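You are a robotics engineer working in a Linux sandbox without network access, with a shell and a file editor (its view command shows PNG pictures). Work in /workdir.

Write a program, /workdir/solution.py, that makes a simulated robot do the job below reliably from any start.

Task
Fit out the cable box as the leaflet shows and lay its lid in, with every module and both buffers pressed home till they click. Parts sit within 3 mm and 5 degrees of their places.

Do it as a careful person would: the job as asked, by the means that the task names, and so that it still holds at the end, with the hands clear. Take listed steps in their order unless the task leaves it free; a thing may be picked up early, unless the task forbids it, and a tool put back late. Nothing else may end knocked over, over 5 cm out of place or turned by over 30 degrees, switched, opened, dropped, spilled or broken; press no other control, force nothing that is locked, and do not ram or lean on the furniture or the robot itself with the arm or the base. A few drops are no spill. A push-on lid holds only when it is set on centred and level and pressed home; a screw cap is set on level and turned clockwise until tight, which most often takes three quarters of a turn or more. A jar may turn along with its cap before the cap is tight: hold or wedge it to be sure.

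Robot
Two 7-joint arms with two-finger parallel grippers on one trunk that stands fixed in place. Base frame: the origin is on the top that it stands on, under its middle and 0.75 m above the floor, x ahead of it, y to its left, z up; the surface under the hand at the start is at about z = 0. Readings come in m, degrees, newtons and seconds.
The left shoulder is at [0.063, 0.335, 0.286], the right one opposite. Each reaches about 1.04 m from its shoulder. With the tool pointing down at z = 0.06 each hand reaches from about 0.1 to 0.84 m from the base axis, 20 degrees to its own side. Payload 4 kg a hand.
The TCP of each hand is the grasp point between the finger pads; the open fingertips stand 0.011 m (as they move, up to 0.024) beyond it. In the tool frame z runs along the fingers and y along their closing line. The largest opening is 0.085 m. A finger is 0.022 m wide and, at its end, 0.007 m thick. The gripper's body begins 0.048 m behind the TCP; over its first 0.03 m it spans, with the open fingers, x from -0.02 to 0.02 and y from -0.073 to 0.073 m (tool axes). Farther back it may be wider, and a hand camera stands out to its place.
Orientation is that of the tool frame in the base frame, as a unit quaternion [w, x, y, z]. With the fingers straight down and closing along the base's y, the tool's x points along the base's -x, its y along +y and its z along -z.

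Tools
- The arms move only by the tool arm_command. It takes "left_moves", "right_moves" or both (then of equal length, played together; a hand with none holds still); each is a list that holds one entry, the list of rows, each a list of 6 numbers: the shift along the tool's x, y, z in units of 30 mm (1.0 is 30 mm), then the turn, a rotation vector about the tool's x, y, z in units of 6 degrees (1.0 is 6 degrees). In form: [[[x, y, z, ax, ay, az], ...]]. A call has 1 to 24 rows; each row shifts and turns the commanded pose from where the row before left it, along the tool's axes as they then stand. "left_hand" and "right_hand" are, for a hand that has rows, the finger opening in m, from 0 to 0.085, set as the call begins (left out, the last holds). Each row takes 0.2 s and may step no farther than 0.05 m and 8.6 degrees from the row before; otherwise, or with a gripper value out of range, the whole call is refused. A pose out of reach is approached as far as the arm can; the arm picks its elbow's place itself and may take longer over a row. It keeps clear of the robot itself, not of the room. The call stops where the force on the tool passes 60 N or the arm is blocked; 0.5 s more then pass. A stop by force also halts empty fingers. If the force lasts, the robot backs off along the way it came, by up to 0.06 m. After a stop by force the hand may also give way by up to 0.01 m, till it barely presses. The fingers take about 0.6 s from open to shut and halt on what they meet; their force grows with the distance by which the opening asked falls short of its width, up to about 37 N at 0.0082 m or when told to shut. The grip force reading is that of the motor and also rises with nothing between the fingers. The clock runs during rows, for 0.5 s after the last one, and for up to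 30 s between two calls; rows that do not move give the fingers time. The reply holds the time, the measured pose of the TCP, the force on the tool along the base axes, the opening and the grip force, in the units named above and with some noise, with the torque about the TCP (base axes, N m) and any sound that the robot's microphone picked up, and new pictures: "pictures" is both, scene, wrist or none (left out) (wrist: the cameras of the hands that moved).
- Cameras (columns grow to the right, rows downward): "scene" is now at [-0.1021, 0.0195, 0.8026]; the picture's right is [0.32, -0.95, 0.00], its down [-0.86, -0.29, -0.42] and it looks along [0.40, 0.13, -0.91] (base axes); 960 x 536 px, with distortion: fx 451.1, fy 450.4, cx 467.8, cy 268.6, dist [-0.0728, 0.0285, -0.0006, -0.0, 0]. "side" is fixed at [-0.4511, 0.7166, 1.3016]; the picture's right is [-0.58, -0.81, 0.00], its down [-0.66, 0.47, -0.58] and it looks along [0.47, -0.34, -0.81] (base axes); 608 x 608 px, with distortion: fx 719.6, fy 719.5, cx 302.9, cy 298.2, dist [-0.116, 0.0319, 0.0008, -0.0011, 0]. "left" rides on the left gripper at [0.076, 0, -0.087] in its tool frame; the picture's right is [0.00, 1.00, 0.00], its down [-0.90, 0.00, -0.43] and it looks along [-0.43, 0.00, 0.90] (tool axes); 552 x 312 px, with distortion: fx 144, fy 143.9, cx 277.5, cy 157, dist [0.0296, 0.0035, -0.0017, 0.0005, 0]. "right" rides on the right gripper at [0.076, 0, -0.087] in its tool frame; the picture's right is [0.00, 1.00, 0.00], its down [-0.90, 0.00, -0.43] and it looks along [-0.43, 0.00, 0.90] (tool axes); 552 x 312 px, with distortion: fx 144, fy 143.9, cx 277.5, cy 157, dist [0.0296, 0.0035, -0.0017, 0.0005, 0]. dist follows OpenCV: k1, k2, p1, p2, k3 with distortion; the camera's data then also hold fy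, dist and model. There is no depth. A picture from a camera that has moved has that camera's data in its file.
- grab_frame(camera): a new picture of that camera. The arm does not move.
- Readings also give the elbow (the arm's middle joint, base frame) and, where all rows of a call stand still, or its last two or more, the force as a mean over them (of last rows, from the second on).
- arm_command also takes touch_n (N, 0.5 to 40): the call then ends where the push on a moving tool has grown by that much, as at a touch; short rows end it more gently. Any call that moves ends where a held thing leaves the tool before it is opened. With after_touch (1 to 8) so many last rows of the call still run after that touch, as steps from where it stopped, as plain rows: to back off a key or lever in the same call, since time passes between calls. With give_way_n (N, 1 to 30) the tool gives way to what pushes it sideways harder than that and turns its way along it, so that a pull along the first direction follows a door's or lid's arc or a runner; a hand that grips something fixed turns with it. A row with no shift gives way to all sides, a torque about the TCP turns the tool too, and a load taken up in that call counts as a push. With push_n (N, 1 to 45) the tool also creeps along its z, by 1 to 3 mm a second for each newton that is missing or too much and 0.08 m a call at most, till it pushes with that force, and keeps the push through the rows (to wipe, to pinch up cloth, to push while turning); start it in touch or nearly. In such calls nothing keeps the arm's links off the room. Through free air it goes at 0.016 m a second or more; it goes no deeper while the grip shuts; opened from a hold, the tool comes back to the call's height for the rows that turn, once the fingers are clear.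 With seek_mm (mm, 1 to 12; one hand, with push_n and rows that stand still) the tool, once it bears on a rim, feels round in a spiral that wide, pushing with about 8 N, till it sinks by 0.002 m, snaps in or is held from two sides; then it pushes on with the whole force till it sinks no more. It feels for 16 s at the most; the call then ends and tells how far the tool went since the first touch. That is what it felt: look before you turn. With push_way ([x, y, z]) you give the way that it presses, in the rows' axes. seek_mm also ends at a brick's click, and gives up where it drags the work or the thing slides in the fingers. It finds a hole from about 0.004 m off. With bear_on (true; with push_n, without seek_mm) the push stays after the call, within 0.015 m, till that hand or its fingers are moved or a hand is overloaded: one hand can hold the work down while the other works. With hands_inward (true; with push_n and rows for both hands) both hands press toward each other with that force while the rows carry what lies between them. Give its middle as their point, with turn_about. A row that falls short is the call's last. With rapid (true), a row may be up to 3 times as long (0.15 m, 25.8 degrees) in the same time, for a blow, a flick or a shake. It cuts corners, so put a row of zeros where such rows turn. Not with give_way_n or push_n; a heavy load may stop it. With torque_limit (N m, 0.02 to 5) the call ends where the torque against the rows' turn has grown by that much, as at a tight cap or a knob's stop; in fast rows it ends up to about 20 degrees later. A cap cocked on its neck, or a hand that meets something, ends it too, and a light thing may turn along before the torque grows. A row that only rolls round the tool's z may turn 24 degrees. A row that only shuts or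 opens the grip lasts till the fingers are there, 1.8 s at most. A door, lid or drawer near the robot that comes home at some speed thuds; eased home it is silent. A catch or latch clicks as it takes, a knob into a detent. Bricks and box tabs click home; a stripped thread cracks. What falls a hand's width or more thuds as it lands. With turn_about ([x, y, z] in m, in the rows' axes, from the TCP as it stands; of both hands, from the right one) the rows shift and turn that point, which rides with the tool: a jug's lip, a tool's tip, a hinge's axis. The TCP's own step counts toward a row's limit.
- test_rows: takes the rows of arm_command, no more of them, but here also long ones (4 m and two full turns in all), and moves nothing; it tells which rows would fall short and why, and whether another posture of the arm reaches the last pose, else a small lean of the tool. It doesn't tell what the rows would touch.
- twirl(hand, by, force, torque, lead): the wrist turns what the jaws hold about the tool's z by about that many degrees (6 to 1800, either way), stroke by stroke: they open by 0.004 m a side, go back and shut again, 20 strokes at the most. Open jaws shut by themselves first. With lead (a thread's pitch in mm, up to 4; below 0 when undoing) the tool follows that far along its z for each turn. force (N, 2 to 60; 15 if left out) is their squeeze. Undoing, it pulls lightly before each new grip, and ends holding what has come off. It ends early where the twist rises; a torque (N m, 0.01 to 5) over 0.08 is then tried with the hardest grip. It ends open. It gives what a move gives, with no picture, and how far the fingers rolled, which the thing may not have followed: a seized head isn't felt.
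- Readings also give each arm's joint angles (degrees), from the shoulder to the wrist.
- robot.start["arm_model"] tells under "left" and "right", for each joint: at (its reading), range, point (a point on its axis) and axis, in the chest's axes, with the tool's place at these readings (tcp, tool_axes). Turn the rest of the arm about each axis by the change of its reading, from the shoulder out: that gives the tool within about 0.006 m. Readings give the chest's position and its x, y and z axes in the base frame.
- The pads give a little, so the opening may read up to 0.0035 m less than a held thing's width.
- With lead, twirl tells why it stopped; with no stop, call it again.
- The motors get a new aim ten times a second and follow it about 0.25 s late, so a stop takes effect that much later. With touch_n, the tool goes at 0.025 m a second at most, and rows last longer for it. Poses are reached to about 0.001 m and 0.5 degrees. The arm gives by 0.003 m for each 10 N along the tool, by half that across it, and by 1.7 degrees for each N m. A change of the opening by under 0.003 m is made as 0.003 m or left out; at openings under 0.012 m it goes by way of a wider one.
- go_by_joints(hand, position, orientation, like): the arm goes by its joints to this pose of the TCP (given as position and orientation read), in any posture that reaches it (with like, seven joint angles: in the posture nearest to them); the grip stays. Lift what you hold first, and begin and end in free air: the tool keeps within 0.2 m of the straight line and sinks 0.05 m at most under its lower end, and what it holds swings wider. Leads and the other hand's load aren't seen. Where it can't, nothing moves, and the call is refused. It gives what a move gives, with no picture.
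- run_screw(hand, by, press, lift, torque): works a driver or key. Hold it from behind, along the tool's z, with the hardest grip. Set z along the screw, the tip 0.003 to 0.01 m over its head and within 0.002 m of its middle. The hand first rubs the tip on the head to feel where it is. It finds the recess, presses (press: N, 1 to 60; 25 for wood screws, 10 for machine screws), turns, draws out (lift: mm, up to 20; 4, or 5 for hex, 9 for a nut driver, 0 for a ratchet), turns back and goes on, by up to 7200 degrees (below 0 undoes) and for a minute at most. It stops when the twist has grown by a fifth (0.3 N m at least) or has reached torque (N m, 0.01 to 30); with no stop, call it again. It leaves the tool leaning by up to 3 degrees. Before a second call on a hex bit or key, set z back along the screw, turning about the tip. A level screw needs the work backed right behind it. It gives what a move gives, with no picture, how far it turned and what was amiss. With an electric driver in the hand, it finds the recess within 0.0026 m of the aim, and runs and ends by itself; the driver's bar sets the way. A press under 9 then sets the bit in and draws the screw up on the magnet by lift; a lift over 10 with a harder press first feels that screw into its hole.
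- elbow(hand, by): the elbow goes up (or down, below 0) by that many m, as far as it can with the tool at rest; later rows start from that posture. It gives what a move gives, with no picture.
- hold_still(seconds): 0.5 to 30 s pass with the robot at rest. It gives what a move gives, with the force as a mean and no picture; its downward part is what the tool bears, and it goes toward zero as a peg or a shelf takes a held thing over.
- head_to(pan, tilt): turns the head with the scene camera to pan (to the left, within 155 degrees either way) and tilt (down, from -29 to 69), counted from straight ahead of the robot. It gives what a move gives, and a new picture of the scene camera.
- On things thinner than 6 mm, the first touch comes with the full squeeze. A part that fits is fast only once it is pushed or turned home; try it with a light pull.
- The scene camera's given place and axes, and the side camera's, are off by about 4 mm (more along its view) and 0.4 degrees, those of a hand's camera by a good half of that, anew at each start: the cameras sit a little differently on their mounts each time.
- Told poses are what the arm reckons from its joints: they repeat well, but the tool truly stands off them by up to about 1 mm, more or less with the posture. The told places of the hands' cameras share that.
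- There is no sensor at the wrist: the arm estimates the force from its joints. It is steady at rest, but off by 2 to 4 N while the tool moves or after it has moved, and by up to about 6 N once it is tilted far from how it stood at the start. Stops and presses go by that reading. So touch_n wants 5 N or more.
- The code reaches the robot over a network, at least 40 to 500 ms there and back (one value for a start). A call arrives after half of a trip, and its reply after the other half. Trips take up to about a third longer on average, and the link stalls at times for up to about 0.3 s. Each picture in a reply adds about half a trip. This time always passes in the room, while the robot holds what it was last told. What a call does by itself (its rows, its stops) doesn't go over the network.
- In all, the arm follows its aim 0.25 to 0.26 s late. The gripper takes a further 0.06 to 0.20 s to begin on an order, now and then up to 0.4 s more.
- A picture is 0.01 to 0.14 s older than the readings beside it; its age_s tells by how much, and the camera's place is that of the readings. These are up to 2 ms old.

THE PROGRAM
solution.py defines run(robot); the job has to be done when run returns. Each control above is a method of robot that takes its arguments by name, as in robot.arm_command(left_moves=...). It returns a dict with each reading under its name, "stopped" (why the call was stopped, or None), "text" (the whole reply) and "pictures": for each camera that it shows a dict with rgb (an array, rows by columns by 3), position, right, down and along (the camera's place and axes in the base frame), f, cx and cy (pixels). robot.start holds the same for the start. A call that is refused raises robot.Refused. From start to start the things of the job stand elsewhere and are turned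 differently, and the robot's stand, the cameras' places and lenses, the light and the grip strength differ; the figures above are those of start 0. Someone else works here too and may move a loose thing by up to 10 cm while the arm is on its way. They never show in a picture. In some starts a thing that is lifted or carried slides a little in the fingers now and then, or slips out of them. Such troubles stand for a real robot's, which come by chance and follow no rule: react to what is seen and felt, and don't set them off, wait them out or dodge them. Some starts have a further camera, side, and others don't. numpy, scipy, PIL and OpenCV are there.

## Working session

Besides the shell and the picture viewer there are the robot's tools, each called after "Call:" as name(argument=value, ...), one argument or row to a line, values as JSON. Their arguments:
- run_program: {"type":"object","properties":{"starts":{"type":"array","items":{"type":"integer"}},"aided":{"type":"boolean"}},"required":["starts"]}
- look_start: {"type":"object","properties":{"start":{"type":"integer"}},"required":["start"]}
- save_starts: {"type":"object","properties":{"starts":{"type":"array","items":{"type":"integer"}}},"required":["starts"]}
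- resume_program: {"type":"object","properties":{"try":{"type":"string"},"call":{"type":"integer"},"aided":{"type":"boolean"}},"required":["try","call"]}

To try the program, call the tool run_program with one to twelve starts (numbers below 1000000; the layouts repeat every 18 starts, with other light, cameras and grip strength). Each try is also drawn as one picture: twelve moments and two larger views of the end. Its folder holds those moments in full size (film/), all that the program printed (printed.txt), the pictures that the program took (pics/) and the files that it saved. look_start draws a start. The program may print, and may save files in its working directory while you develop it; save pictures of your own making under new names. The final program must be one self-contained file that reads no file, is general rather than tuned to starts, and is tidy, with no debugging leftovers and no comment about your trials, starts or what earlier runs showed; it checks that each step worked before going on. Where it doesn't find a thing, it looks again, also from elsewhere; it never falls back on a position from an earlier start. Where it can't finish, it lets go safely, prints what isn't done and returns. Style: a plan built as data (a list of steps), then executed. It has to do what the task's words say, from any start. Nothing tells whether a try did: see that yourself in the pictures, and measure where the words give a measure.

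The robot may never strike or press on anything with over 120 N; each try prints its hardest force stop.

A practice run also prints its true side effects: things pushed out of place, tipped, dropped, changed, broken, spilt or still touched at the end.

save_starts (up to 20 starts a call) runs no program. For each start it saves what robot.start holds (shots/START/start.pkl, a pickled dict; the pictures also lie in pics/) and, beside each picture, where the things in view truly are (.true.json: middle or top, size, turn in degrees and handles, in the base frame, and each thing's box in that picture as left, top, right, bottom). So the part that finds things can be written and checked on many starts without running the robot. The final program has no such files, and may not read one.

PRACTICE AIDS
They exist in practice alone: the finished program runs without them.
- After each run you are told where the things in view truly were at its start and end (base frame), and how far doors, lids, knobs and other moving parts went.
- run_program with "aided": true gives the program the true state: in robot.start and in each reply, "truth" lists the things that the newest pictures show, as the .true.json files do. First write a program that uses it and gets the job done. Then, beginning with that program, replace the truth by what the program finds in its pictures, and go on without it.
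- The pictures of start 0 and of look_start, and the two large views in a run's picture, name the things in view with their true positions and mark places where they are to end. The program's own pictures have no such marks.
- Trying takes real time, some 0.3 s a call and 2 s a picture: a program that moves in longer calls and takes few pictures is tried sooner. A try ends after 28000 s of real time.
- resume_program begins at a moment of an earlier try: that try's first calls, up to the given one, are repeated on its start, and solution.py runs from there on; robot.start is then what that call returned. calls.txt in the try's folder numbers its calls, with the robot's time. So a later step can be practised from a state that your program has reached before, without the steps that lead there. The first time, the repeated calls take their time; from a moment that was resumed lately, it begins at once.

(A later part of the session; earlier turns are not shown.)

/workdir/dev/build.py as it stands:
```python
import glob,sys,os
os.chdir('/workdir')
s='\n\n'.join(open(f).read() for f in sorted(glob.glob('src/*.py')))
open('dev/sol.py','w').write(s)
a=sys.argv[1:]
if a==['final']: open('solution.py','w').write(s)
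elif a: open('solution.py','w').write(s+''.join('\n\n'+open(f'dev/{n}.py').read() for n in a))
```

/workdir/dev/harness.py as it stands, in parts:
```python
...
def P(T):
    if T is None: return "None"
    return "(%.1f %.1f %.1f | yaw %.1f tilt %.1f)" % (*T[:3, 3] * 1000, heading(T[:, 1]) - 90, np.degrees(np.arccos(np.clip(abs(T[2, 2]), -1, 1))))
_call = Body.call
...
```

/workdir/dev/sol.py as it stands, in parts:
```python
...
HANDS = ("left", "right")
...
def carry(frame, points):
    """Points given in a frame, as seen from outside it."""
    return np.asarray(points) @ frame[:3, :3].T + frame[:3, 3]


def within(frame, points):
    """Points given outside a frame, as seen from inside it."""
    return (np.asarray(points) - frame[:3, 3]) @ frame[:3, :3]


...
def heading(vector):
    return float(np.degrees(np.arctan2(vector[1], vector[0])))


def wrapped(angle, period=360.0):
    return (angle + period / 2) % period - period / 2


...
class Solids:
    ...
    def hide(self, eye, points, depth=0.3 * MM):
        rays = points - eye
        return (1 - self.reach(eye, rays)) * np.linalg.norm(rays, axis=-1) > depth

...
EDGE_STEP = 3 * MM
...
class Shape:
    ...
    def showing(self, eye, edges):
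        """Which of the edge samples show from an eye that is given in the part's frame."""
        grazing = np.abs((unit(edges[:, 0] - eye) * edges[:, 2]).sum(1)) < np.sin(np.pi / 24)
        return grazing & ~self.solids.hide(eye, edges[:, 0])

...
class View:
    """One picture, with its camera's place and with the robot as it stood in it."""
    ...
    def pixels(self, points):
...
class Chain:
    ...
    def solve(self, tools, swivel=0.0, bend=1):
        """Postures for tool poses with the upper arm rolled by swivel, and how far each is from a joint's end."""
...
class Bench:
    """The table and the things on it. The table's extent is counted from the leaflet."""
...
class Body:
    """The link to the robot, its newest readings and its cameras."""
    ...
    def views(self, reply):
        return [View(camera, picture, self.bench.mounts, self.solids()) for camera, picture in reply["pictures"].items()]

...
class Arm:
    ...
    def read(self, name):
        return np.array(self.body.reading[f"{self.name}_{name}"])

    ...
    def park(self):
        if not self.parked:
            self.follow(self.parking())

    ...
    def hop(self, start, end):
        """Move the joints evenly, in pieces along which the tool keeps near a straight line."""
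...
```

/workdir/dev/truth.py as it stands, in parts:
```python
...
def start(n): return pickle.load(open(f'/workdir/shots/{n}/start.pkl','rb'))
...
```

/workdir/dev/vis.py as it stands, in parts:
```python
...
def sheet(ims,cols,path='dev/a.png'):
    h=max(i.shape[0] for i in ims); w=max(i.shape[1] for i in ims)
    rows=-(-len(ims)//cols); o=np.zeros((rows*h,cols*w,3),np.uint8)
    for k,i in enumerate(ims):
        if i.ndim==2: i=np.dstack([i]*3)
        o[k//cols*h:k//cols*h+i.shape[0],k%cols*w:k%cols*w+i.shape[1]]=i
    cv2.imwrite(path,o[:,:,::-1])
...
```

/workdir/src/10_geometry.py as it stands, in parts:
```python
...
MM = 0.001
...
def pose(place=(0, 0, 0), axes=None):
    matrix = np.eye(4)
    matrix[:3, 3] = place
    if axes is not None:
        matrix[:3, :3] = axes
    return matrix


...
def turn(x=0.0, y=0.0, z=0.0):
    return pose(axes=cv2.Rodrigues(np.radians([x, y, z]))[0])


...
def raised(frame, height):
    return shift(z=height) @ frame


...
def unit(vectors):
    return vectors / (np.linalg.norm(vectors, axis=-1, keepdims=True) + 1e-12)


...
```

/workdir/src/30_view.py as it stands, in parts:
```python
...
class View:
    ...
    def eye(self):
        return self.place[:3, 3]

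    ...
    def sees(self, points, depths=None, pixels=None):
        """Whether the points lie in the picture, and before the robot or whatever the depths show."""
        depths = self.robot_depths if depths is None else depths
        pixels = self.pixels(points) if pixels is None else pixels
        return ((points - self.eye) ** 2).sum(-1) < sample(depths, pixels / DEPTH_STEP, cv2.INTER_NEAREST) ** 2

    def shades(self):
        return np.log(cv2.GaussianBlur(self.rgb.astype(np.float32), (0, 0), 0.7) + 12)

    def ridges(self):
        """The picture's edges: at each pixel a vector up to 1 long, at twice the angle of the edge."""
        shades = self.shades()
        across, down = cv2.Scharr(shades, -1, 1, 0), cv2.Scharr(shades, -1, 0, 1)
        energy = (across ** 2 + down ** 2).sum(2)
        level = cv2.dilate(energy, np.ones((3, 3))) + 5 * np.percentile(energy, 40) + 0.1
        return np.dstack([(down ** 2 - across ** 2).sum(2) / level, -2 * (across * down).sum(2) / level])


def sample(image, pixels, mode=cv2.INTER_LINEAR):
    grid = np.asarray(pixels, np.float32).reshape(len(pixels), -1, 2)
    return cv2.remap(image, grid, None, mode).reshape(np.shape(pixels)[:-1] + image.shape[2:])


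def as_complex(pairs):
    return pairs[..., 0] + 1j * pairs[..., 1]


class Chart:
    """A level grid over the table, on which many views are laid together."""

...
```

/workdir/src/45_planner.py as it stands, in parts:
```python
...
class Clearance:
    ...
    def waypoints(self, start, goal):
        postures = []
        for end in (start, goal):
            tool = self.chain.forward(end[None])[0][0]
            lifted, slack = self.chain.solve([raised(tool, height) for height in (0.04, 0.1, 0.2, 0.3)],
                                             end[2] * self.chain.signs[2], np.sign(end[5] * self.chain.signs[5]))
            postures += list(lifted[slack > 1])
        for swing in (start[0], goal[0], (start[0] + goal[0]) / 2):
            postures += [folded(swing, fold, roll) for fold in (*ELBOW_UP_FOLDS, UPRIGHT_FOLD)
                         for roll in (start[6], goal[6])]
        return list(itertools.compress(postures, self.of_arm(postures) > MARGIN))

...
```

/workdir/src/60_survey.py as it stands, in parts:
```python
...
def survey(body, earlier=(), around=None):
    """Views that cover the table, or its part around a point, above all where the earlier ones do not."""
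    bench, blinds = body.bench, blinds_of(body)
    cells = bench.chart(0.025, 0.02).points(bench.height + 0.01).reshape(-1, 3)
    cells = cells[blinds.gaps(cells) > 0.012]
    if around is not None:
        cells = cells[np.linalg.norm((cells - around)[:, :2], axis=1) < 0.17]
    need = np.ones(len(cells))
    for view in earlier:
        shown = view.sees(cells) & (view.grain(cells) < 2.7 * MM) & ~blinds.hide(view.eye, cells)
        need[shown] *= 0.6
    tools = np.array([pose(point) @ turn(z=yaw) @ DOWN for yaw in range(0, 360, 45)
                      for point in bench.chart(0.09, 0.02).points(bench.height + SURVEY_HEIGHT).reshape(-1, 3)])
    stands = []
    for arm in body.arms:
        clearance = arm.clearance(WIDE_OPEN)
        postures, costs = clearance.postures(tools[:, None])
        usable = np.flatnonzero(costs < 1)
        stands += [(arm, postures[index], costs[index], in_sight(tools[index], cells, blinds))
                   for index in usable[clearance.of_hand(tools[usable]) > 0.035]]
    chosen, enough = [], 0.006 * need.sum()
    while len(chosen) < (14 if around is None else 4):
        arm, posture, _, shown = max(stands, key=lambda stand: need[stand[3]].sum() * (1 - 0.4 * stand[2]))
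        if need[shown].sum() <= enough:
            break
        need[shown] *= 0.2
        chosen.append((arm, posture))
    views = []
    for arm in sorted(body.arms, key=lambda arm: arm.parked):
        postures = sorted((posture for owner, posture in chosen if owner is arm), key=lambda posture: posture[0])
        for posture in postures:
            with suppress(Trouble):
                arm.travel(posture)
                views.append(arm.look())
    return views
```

Call:
run_program(
  starts=[108,109,110,111,112,113],
  aided=true,
)

```text
start 108: the program ran to its end; ended at 96 s after 41 calls; force stops 0; side effects: none; picture: runs/013_start108/film.png
truly, at the start (base frame, m): cable box middle [0.196, 0.121, 0.029], turned -90.0 degrees; cord grommet middle [0.369, 0.63, 0.015], turned 25.0 degrees; cord grommet middle [-0.009, 0.312, 0.015], turned 19.0 degrees; flap frame middle [0.349, 0.359, 0.011], turned -89.0 degrees; flap lid middle [0.366, -0.049, 0.009], turned -89.0 degrees; switch module middle [0.166, -0.104, 0.016], turned 101.0 degrees; socket module middle [0.267, -0.087, 0.016], turned -129.0 degrees; socket module middle [0.189, -0.295, 0.016], turned 66.0 degrees; charger module middle [0.144, -0.212, 0.016], turned -127.0 degrees; data module middle [0.048, 0.156, 0.016], turned 176.0 degrees; lid buffer middle [0.183, 0.325, 0.006], turned 153.0 degrees; lid buffer middle [0.102, 0.149, 0.006], turned -175.0 degrees; cable box leaflet middle [0.544, 0.168, 0.132], turned -87.0 degrees; buffer holder middle [0.222, 0.426, 0.006], turned -89.0 degrees
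truly, at the end (base frame, m): cable box middle [0.196, 0.121, 0.029], turned -90.0 degrees; cord grommet middle [0.369, 0.63, 0.015], turned 25.0 degrees; cord grommet middle [-0.009, 0.312, 0.015], turned 19.0 degrees; flap frame middle [0.349, 0.359, 0.011], turned -89.0 degrees; flap lid middle [0.366, -0.049, 0.009], turned -89.0 degrees; switch module middle [0.166, -0.104, 0.016], turned 101.0 degrees; socket module middle [0.267, -0.087, 0.016], turned -129.0 degrees; socket module middle [0.189, -0.295, 0.016], turned 66.0 degrees; charger module middle [0.144, -0.212, 0.016], turned -127.0 degrees; data module middle [0.048, 0.156, 0.016], turned 176.0 degrees; lid buffer middle [0.183, 0.325, 0.006], turned 153.0 degrees; lid buffer middle [0.102, 0.149, 0.006], turned -175.0 degrees; buffer holder middle [0.222, 0.426, 0.006], turned -89.0 degrees; cable box leaflet middle [0.544, 0.168, 0.132], turned -87.0 degrees

start 109: the program ran to its end; ended at 91 s after 40 calls; force stops 0; side effects: none; picture: runs/013_start109/film.png
truly, at the start (base frame, m): 
truly, at the end (base frame, m):

start 110: the program ran to its end; ended at 41 s after 18 calls; force stops 0; side effects: none; picture: runs/013_start110/film.png
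truly, at the start (base frame, m): cable box middle [0.322, -0.23, 0.029], turned -40.0 degrees; cord grommet middle [0.157, -0.33, 0.015], turned -23.0 degrees; cord grommet middle [0.246, -0.357, 0.015], turned 135.0 degrees; flap frame middle [0.289, 0.04, 0.011], turned -42.0 degrees; flap lid middle [0.589, -0.169, 0.009], turned -37.0 degrees; switch module middle [0.497, -0.516, 0.016], turned -103.0 degrees; socket module middle [0.67, -0.397, 0.016], turned 11.0 degrees; socket module middle [0.515, -0.368, 0.016], turned 87.0 degrees; charger module middle [0.584, -0.438, 0.016], turned -152.0 degrees; data module middle [0.347, -0.471, 0.016], turned -63.0 degrees; lid buffer middle [0.145, -0.254, 0.006], turned 79.0 degrees; lid buffer middle [-0.027, -0.106, 0.006], turned 83.0 degrees; cable box leaflet middle [0.552, 0.087, 0.132], turned -40.0 degrees
truly, at the end (base frame, m): cable box middle [0.322, -0.23, 0.029], turned -40.0 degrees; cord grommet middle [0.157, -0.33, 0.015], turned -23.0 degrees; cord grommet middle [0.246, -0.357, 0.015], turned 135.0 degrees; flap frame middle [0.289, 0.04, 0.011], turned -42.0 degrees; flap lid middle [0.589, -0.169, 0.009], turned -37.0 degrees; switch module middle [0.497, -0.516, 0.016], turned -103.0 degrees; socket module middle [0.67, -0.397, 0.016], turned 11.0 degrees; socket module middle [0.515, -0.368, 0.016], turned 87.0 degrees; charger module middle [0.584, -0.438, 0.016], turned -152.0 degrees; data module middle [0.347, -0.471, 0.016], turned -63.0 degrees; lid buffer middle [0.145, -0.254, 0.006], turned 79.0 degrees; lid buffer middle [-0.027, -0.106, 0.006], turned 83.0 degrees; buffer holder middle [0.147, 0.013, 0.006], turned -40.0 degrees

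start 111: the program ran to its end; ended at 111 s after 40 calls; force stops 0; side effects: none; picture: runs/013_start111/film.png
truly, at the start (base frame, m): cable box middle [0.203, -0.135, 0.02], turned -46.0 degrees; cord grommet middle [0.065, -0.226, 0.006], turned -147.0 degrees; cord grommet middle [0.01, -0.113, 0.006], turned -96.0 degrees; flap frame middle [0.223, 0.108, 0.002], turned -54.0 degrees; flap lid middle [0.437, -0.167, 0.0], turned -50.0 degrees; switch module middle [0.409, -0.421, 0.007], turned 176.0 degrees; socket module middle [0.338, -0.322, 0.007], turned -164.0 degrees; socket module middle [0.217, -0.474, 0.007], turned 23.0 degrees; charger module middle [0.135, -0.264, 0.007], turned -134.0 degrees; data module middle [0.189, -0.352, 0.007], turned -54.0 degrees; lid buffer middle [-0.027, 0.129, -0.003], turned 168.0 degrees; lid buffer middle [-0.057, 0.201, -0.003], turned -157.0 degrees; cable box leaflet middle [0.479, 0.105, 0.123], turned -50.0 degrees; buffer holder middle [0.068, 0.097, -0.003], turned -50.0 degrees
truly, at the end (base frame, m): cable box middle [0.203, -0.135, 0.02], turned -46.0 degrees; cord grommet middle [0.065, -0.226, 0.006], turned -147.0 degrees; cord grommet middle [0.01, -0.113, 0.006], turned -96.0 degrees; flap frame middle [0.223, 0.108, 0.002], turned -54.0 degrees; flap lid middle [0.437, -0.167, 0.0], turned -50.0 degrees; switch module middle [0.409, -0.421, 0.007], turned 176.0 degrees; socket module middle [0.338, -0.322, 0.007], turned -164.0 degrees; socket module middle [0.217, -0.474, 0.007], turned 23.0 degrees; charger module middle [0.135, -0.264, 0.007], turned -134.0 degrees; data module middle [0.189, -0.352, 0.007], turned -54.0 degrees; lid buffer middle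 [-0.027, 0.129, -0.003], turned 168.0 degrees; lid buffer middle [-0.057, 0.201, -0.003], turned -157.0 degrees; buffer holder middle [0.068, 0.097, -0.003], turned -50.0 degrees; cable box leaflet middle [0.479, 0.105, 0.123], turned -50.0 degrees

start 112: the program ran to its end; ended at 72 s after 34 calls; force stops 0; side effects: none; picture: runs/013_start112/film.png
truly, at the start (base frame, m): cable box middle [0.214, -0.392, 0.02], turned -134.0 degrees; cord grommet middle [-0.123, 0.013, 0.006], turned 178.0 degrees; cord grommet middle [-0.249, -0.048, 0.006], turned 90.0 degrees; flap frame middle [0.222, 0.044, 0.002], turned -49.0 degrees; flap lid middle [0.488, -0.227, 0.0], turned -50.0 degrees; switch module middle [0.421, -0.387, 0.008], turned 90.0 degrees; socket module middle [0.571, -0.589, 0.008], turned -47.0 degrees; socket module middle [0.432, -0.526, 0.008], turned -153.0 degrees; charger module middle [0.138, -0.192, 0.008], turned 28.0 degrees; data module middle [0.498, -0.464, 0.008], turned -40.0 degrees; lid buffer middle [-0.074, -0.051, -0.002], turned 80.0 degrees; lid buffer middle [0.064, -0.048, -0.002], turned 153.0 degrees; cable box leaflet middle [0.493, 0.044, 0.124], turned -49.0 degrees
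truly, at the end (base frame, m): cable box middle [0.214, -0.392, 0.02], turned -134.0 degrees; cord grommet middle [-0.123, 0.013, 0.006], turned 178.0 degrees; cord grommet middle [-0.249, -0.048, 0.006], turned 90.0 degrees; flap frame middle [0.222, 0.044, 0.002], turned -49.0 degrees; flap lid middle [0.488, -0.227, 0.0], turned -50.0 degrees; switch module middle [0.421, -0.387, 0.008], turned 90.0 degrees; socket module middle [0.571, -0.589, 0.008], turned -47.0 degrees; socket module middle [0.432, -0.526, 0.008], turned -153.0 degrees; charger module middle [0.138, -0.192, 0.008], turned 28.0 degrees; data module middle [0.498, -0.464, 0.008], turned -40.0 degrees; lid buffer middle [-0.074, -0.051, -0.002], turned 80.0 degrees; lid buffer middle [0.064, -0.048, -0.002], turned 153.0 degrees; buffer holder middle [0.101, 0.021, -0.003], turned -50.0 degrees

start 113: the program ran to its end; ended at 93 s after 40 calls; force stops 0; side effects: none; picture: runs/013_start113/film.png
truly, at the start (base frame, m): cable box middle [0.29, -0.154, 0.022], turned -51.0 degrees; cord grommet middle [-0.114, 0.155, 0.008], turned 59.0 degrees; cord grommet middle [-0.182, 0.0, 0.008], turned 10.0 degrees; flap frame middle [0.288, 0.089, 0.004], turned -50.0 degrees; flap lid middle [0.507, -0.202, 0.002], turned -51.0 degrees; switch module middle [0.42, -0.457, 0.01], turned 147.0 degrees; socket module middle [0.546, -0.535, 0.01], turned 98.0 degrees; socket module middle [0.19, -0.324, 0.01], turned -11.0 degrees; charger module middle [0.521, -0.426, 0.01], turned -177.0 degrees; data module middle [0.19, -0.223, 0.01], turned -57.0 degrees; lid buffer middle [0.104, -0.097, 0.0], turned 91.0 degrees; lid buffer middle [0.046, -0.091, 0.0],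 turned 128.0 degrees; cable box leaflet middle [0.552, 0.065, 0.126], turned -49.0 degrees; buffer holder middle [0.147, 0.064, 0.011], turned -50.0 degrees
truly, at the end (base frame, m): cable box middle [0.29, -0.154, 0.022], turned -51.0 degrees; cord grommet middle [-0.114, 0.155, 0.008], turned 59.0 degrees; cord grommet middle [-0.182, 0.0, 0.008], turned 10.0 degrees; flap frame middle [0.288, 0.089, 0.004], turned -50.0 degrees; flap lid middle [0.507, -0.202, 0.002], turned -51.0 degrees; switch module middle [0.42, -0.457, 0.01], turned 147.0 degrees; socket module middle [0.546, -0.535, 0.01], turned 98.0 degrees; socket module middle [0.19, -0.324, 0.01], turned -11.0 degrees; charger module middle [0.521, -0.426, 0.01], turned -177.0 degrees; data module middle [0.19, -0.223, 0.01], turned -57.0 degrees; lid buffer middle [0.104, -0.097, 0.0], turned 91.0 degrees; lid buffer middle [0.046, -0.091, 0.0], turned 128.0 degrees; buffer holder middle [0.147, 0.064, 0.011], turned -50.0 degrees
```

```bash
cd /workdir && grep -c view runs/013_*/log.txt; grep -h -E "REFUSED|stopped" runs/013_*/log.txt | cut -c1-330 | head -20; head -12 runs/013_start110/log.txt | cut -c1-260; du -sh runs/013_start108; df -h . | tail -1
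```

```text
runs/013_start108/log.txt:22
runs/013_start109/log.txt:22
runs/013_start110/log.txt:13
runs/013_start111/log.txt:22
runs/013_start112/log.txt:20
runs/013_start113/log.txt:22
   view 0 scene
   view 1 right
   view 2 left
   view 3 side
(554.0 85.8 0.0 | yaw -41.0 tilt 0.0) [0.0, 0.0, 1.0, 0.0] 2502 /workdir/runs/013_start110
   c1 t4 cpu1 go_ {'hand': 'right', 'like': [5.0, -1.0, 18.0, 62.0, -3.0, 44.0, -118.0]} (617.7 -452.3 779.3 | yaw 11.8 tilt 74.9) q [12, -1, 25, 62, -2, 44, -119] F [0.8, 1.5, 0.4] w85.2   
   c2 t6 cpu1 go_ {'hand': 'right', 'like': [5.0, -12.0, 0.0, 25.0, 0.0, 15.0, -90.0]} (187.5 -317.5 1277.1 | yaw -85.1 tilt 28.2) q [8, -12, 0, 24, 3, 16, -91] F [1.4, -0.5, -3.5] w85.2   
   c3 grab_frame {'camera': 'scene'} 
   view 4 scene
   c4 grab_frame {'camera': 'side'} 
   view 5 side
   c5 t13 cpu2 go_ {'hand': 'left', 'like': [66.0, 53.0, 0.0, 49.0, 0.0, 79.0, 24.0]} (322.7 -256.2 169.5 | yaw 89.8 tilt 0.2) q [67, 52, 2, 49, -2, 78, 25] F [-0.3, -0.2, -1.5] w85.2   
28M	runs/013_start108
/dev/vda        252G  2.0G   80G   3% /
```

```bash
cd /workdir && tail -n +13 runs/013_start110/log.txt | grep go_ | cut -c1-200; cat > dev/rec.py <<'E'
from sol import *
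import pickle,glob,vis
def P(T):
    if T is None: return "None"
    return "(%.1f %.1f %.1f | yaw %.1f tilt %.1f)" % (*T[:3, 3] * 1000, wrapped(heading(T[:, 1]) - 90), np.degrees(np.arccos(np.clip(T[2, 2], -1, 1))))
def load(run,shared=None,upto=10**9):
    d=sorted(glob.glob(f'/workdir/runs/*{run}'))[-1]; out=[]
    with open(d+'/views.pkl','rb') as f:
        while len(out)<upto:
            try: a,meta=pickle.load(f)
            except EOFError: break
            v=View.__new__(View); v.__dict__.update(a); v.meta=meta
            v.mounts=shared if shared is not None else defaultdict(pose,v.mounts); out.append(v)
    return out
def draw(v,items=(),z=2,at=None,r=60,label=None,mask=False,g=0.7):
    im=vis.enh(v.rgb,g)
    if mask:
        m=cv2.resize((v.robot_depths<8).astype(np.uint8),None,fx=4,fy=4,interpolation=cv2.INTER_NEAREST)[2:,2:]; m=np.pad(m,((0,8),(0,8)))[:im.shape[0],:im.shape[1]]>0; im[m]=im[m]*0.6+np.array([0,90,0])
    o=np.zeros(2) if at is None else v.pixels(np.array([at]))[0]-r
    size=(im.shape[1]*z,im.shape[0]*z) if at is None else (2*r*z,2*r*z)
    im=cv2.warpAffine(im,np.array([[z,0,-z*o[0]],[0,z,-z*o[1]]],float),tuple(map(int,size)),flags=cv2.INTER_CUBIC)
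    for it in items:
        shape,place=it[:2]
        if place is None: continue
        e=shape.edges[shape.showing(within(place,v.eye),shape.edges)]
        if len(e):
            for u in (v.pixels(carry(place,e[:,0]))-o)*z: 
                if 0<=u[0]<size[0]-1 and 0<=u[1]<size[1]-1: im[int(round(u[1])),int(round(u[0]))]=it[2] if len(it)>2 else (255,0,255)
    cv2.putText(im,f'{v.number} {v.camera}' if label is None else str(label),(3,14),0,0.45,(255,255,0),1)
    return im
E
cd dev && python - <<'E'
from rec import *
V=load('013_start111')
vis.sheet([draw(v,z=1,mask=True) for v in V if v.camera in HANDS][2:],3,'a.png')
E
```

```text
   c7 t18 cpu2 go_ {'hand': 'left', 'like': [71.0, 17.0, 0.0, 114.0, 0.0, 49.0, 19.0]} (177.9 -11.6 170.1 | yaw 89.8 tilt 0.3) q [70, 17, -1, 114, 1, 48, 19] F [1.6, -1.2, -1.5] w85.2   
   c9 t20 cpu2 go_ {'hand': 'left', 'like': [82.0, 23.0, 0.0, 105.0, 0.0, 52.0, 8.0]} (118.2 -79.4 170.3 | yaw 89.8 tilt 0.3) q [82, 23, 0, 105, 0, 52, 8] F [1.2, 0.6, 0.6] w85.2   
   c11 t23 cpu2 go_ {'hand': 'left', 'like': [90.0, 30.0, 0.0, 92.0, 0.0, 57.0, 45.0]} (59.8 -147.0 169.6 | yaw 45.2 tilt 0.0) q [90, 30, 0, 92, 0, 57, 45] F [1.0, -0.7, -0.3] w85.2   
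   c13 t32 cpu2 go_ {'hand': 'left', 'like': [90.0, -8.0, 0.0, 130.0, 0.0, 58.0, -96.0]} (58.3 122.1 225.9 | yaw -174.3 tilt 0.1) q [86, -8, -3, 130, -1, 58, -95] F [0.0, -3.1, -0.2] w85.2   
   c14 t34 cpu2 go_ {'hand': 'left', 'like': [115.0, -8.0, 0.0, 130.0, 0.0, 58.0, -96.0]} (-30.3 142.7 225.9 | yaw -199.5 tilt 0.2) q [110, -8, -5, 130, -1, 58, -95] F [2.4, -1.8, -1.3] w85.2   
   c15 t36 cpu2 go_ {'hand': 'left', 'like': [141.0, 7.0, 0.0, 128.0, 0.0, 45.0, -96.0]} (-153.7 157.6 169.6 | yaw -224.9 tilt 0.3) q [135, 8, -6, 128, 2, 44, -98] F [2.2, -2.9, -1.3] w85.2   
```

View /workdir/dev/a.png

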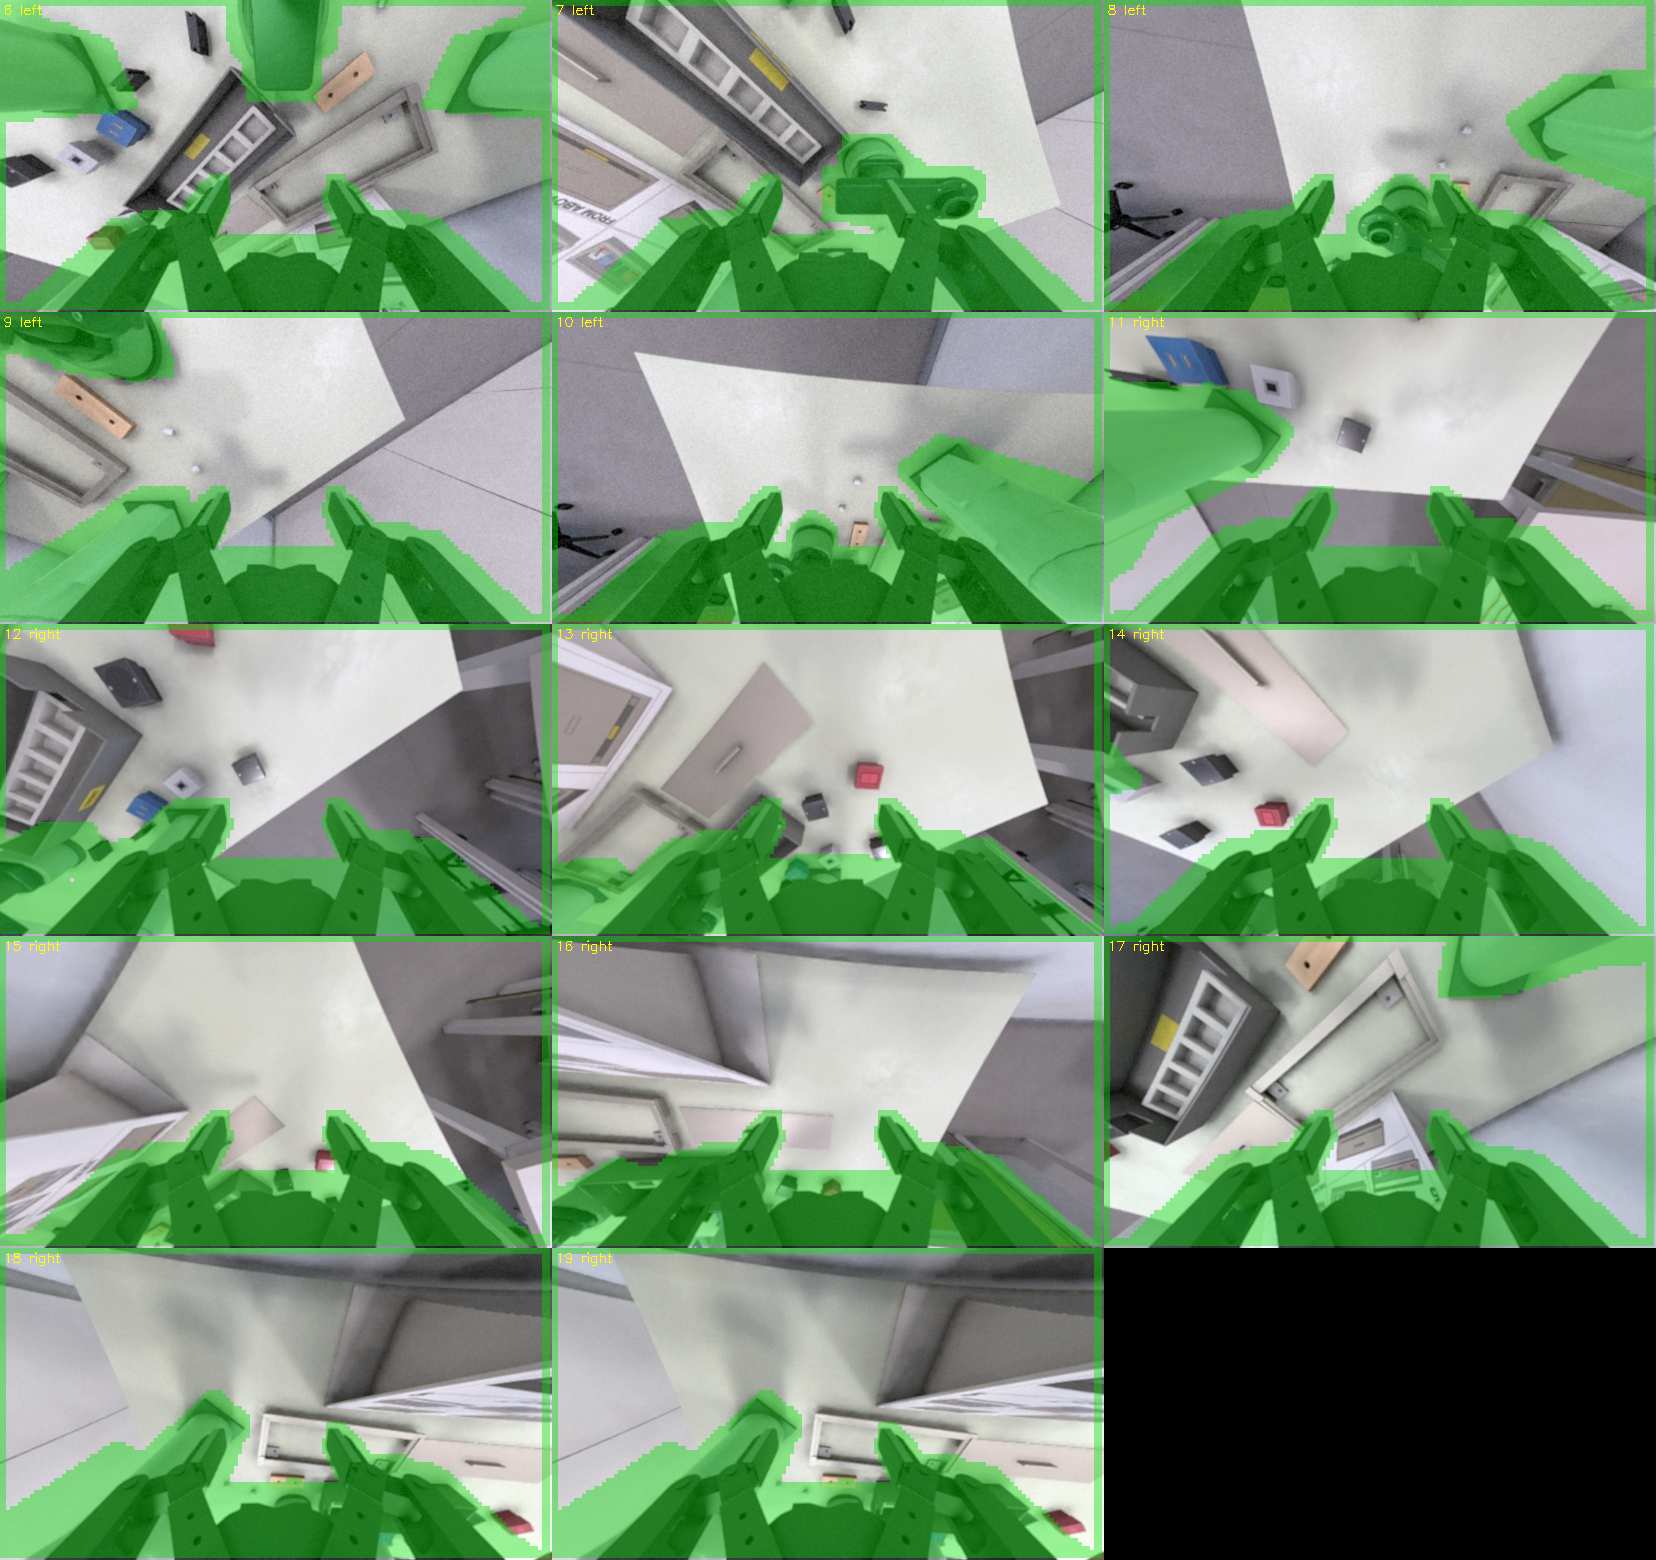

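```bash
cd /workdir && cat > src/35_fit.py <<'E'
# ---------------------------------------------------------------- fitting shapes to the edges in pictures

CAMERA_PLAY = np.array([3 * MM] * 3 + [np.radians(0.4)] * 3)


def play(shifts, turns, frame=pose()):
    """How far a pose may give along and about the axes of a frame, in millimetres and degrees."""
    return np.kron(np.eye(2), frame[:3, :3]) * np.concatenate([np.multiply(shifts, MM), np.radians(turns)])


LEVEL, FREE = play((10, 10, 0), (0, 0, 10)), play((10, 10, 10), (10, 10, 10))


def nudged(place, pivot, change):
    return pose(pivot + change[:3]) @ turn(*np.degrees(change[3:])) @ pose(-pivot) @ place


class Sighting:
    """The edges of a part that one view should show."""

    def __init__(self, shape, place, view, blinds):
        points = carry(place, shape.edges[:, 0])
        shown = view.sees(points)
        shown[shown] = shape.showing(within(place, view.eye), shape.edges[shown])
        shown[shown] = ~blinds.hide(view.eye, points[shown], 2 * MM)
        self.view, self.edges = view, shape.edges[shown]

    def measure(self, place, reach):
        """For each edge sample: its point, the pixels by which a metre's shift moves it across, the pixels by
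        which the picture's edge lies off it, its weight, and how clear that edge is."""
        points = carry(place, self.edges[:, 0])
        pixels = self.view.pixels(points)
        slopes = (self.view.pixels(points[:, None] + np.eye(3) * MM) - pixels[:, None]) / MM
        stretch = np.einsum("ni,nij->nj", self.edges[:, 1] @ place[:3, :3].T, slopes) * EDGE_STEP
        along = unit(stretch)
        across = along[:, ::-1] * (-1, 1)
        misses, clear = self.nearest_edges(pixels, along, across, reach)
        weights = np.minimum(np.linalg.norm(stretch, axis=1) / 3, 1)
        pairs = KDTree(pixels).query_pairs(4, output_type="ndarray").T
        spacing = np.abs(((pixels[pairs[0]] - pixels[pairs[1]]) * across[pairs[0]]).sum(1))
        parallel = np.abs((along[pairs[0]] * along[pairs[1]]).sum(1)) > 0.95
        weights[pairs[:, parallel & (spacing > 0.6) & (spacing < 3)]] *= 0.25
        return points, np.einsum("nij,nj->ni", slopes, across), misses, weights, clear

    def nearest_edges(self, pixels, along, across, reach):
        steps = np.arange(-reach - 1.25, reach + 1.3, 0.5)
        strips = (pixels[:, None, None] + across[:, None, None] * steps[:, None, None]
                  + along[:, None, None] * np.array([-1.2, 0, 1.2])[:, None])
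        profiles = sample(self.view.rgb, strips).mean(2)
        rises = np.linalg.norm(profiles[:, 3:] - profiles[:, :-3], axis=2)
        before, rise, after, offsets = rises[:, :-2], rises[:, 1:-1], rises[:, 2:], steps[1:-4] + 0.75
        peaks = rise * ((rise > before) & (rise >= after))
        best = np.arange(len(pixels)), (peaks * np.exp(-(offsets / reach) ** 2)).argmax(1)
        bend = np.minimum(before - 2 * rise + after, -1e-6)
        return offsets[best[1]] + ((before - after) / bend)[best] / 4, np.clip(peaks[best] / self.view.noise - 1, 0, 1)


@dataclass(eq=False)
class Guess:
    """A pose of a shape, with the share of its edges that the pictures bear out and how much of them they show."""
    shape: Shape
    place: np.ndarray
    play: np.ndarray
    blinds: Solids
    support: float = 0.0
    shown: float = 0.0


def adjust(guesses, views, reaches=(3, 2, 1.5, 1.5), mounts=None, lift=0.0):
    """Move the guesses onto the edges in the views; with mounts the cameras give too, with lift the table does."""
    cameras = sorted({view.camera for view in views}) if mounts is not None else []
    sightings = [(index, guess, Sighting(guess.shape, guess.place, view, guess.blinds))
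                 for index, guess in enumerate(guesses) for view in views]
    sightings = [entry for entry in sightings if len(entry[2].edges) > 3]
    total = np.zeros((len(guesses) + len(cameras) + 1, 6))
    for reach in reaches if sightings else ():
        levers, offsets, trusts, tallies = [], [], [], np.zeros((len(guesses), 2))
        for index, guess, sighting in sightings:
            points, pulls, misses, weights, clear = sighting.measure(guess.place, reach)
            lever, view = np.zeros((len(points), *total.shape)), sighting.view
            arms = points - carry(guess.place, guess.shape.middle)
            lever[:, index] = np.hstack([pulls, np.cross(arms, pulls)]) @ guess.play
            lever[:, -1, 0] = pulls[:, 2] * lift
            if cameras:
                pulls = pulls @ view.place[:3, :3]
                lever[:, len(guesses) + cameras.index(view.camera)] = -CAMERA_PLAY * np.hstack(
                    [pulls, np.cross(within(view.place, points), pulls)])
            levers.append(lever.reshape(len(points), -1))
            offsets.append(misses)
            trusts.append(weights * clear)
            tallies[index] += (weights * clear * np.exp(-(misses / 1.1) ** 4)).sum(), weights.sum()
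        step = robust_step(np.vstack(levers), np.concatenate(offsets), np.concatenate(trusts), total.ravel(), reach / 3)
        step = step.reshape(total.shape)
        total += step
        for guess, change, (borne, shown) in zip(guesses, step, tallies):
            moved = nudged(guess.place, carry(guess.place, guess.shape.middle), guess.play @ change)
            guess.place, guess.support, guess.shown = raised(moved, step[-1, 0] * lift), borne / (shown + 1), shown
        for camera, change in zip(cameras, step[len(guesses):]):
            mounts[camera] = mounts[camera] @ nudged(pose(), np.zeros(3), change * CAMERA_PLAY)
    return guesses


def robust_step(levers, offsets, trusts, so_far, scale):
    """The least-squares step that explains the offsets, heeding far-off ones little and keeping the total small."""
    step = np.zeros(len(so_far))
    for width in scale * np.array([3, 2, 1, 1]):
        weighted = levers.T * (trusts / (1 + ((offsets - levers @ step) / width) ** 2))
        step = np.linalg.solve(weighted @ levers + np.eye(len(step)), weighted @ offsets - so_far)
    return step


def fit(shape, place, views, freedom, blinds, **options):
    return adjust([Guess(shape, place, freedom, blinds)], views, **options)[0]
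E
python - <<'E'
s=open('src/30_view.py').read()
a=s.index("    def shades(self):"); b=s.index("def sample(")
s=s[:a]+'''    def shades(self):
        return np.log(cv2.GaussianBlur(self.rgb.astype(np.float32), (0, 0), 0.7) + 12)

    @cached_property
    def ridges(self):
        return ridges(self.shades())

    @cached_property
    def noise(self):
        """The step in colour that the picture's grain alone may bring about."""
        smooth = cv2.blur(self.rgb.astype(np.float32), (1, 3))
        return 2 + 2 * float(np.percentile(np.linalg.norm(smooth[:, 2:] - smooth[:, :-2], axis=2), 35))


def ridges(shades, counted=Ellipsis):
    """The edges in a picture: at each pixel a vector up to 1 long, at twice the angle of the edge."""
    across, down = cv2.Scharr(shades, -1, 1, 0), cv2.Scharr(shades, -1, 0, 1)
    energy = (across ** 2 + down ** 2).sum(2)
    level = cv2.dilate(energy, np.ones((3, 3))) + 5 * np.percentile(energy[counted], 40) + 0.3
    return np.dstack([(down ** 2 - across ** 2).sum(2) / level, -2 * (across * down).sum(2) / level])


'''+s[b:]
open('src/30_view.py','w').write(s)
s=open('src/45_planner.py').read()
s=s.replace("for swing in (start[0], goal[0], (start[0] + goal[0]) / 2):","for swing in np.unique(np.clip(np.add.outer((start[0], goal[0]), (-40, 0, 40)), -170, 170)):")
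open('/tmp/new_planner.py','w').write(s)
s=open('src/60_survey.py').read()
s=s.replace('''    while len(chosen) < (14 if around is None else 4):
''','''    while stands and len(chosen) < (12 if around is None else 4):
''').replace('''        chosen.append((arm, posture))
''','''        chosen.append((arm, posture))
        stands = [stand for stand in stands if stand[0] is not arm or np.abs(stand[1] - posture).max() > 20]
''').replace("    need = np.ones(len(cells))\n","    need = np.where(within(bench.leaflet, cells)[:, 1] < -0.06, 1.0, 0.3)\n")
open('src/60_survey.py','w').write(s)
E
cat > dev/fake.py <<'E'
from rec import *; from truth import *
LP=pickle.load(open('/workdir/dev/leaflets.pkl','rb'))
class Fake:
    class Refused(Exception): pass
    def __init__(s,n): s.start=start(n); s.r=dict(s.start); s.n=0
    def go_by_joints(s,hand,position,orientation,like):
        s.r={**s.r,hand+'_position':position,hand+'_orientation':orientation,hand+'_joint angles':like}; s.n+=1; return s.r
    def arm_command(s,**k): return {**s.r,'pictures':{'left':s.start['pictures']['left']}}
E
cat > dev/t_route.py <<'E'
from fake import *
b=Bench([]); r=Fake(2); body=Body(r,b); b.leaflet=LP[2]; body.arms[1].park(); a=body.arms[0]; q=np.array([135,8,-6,128,2,44,-98.]); a.hop(q,q)
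try: a.park(); print('parked',r.n)
except Trouble as e: print(e)
E
python dev/build.py && (cd dev; python t_route.py); cp /tmp/new_planner.py src/45_planner.py; python dev/build.py harness x_survey && (cd dev; python t_route.py)
```

```text
there is no clear way for the arm
parked 6
```

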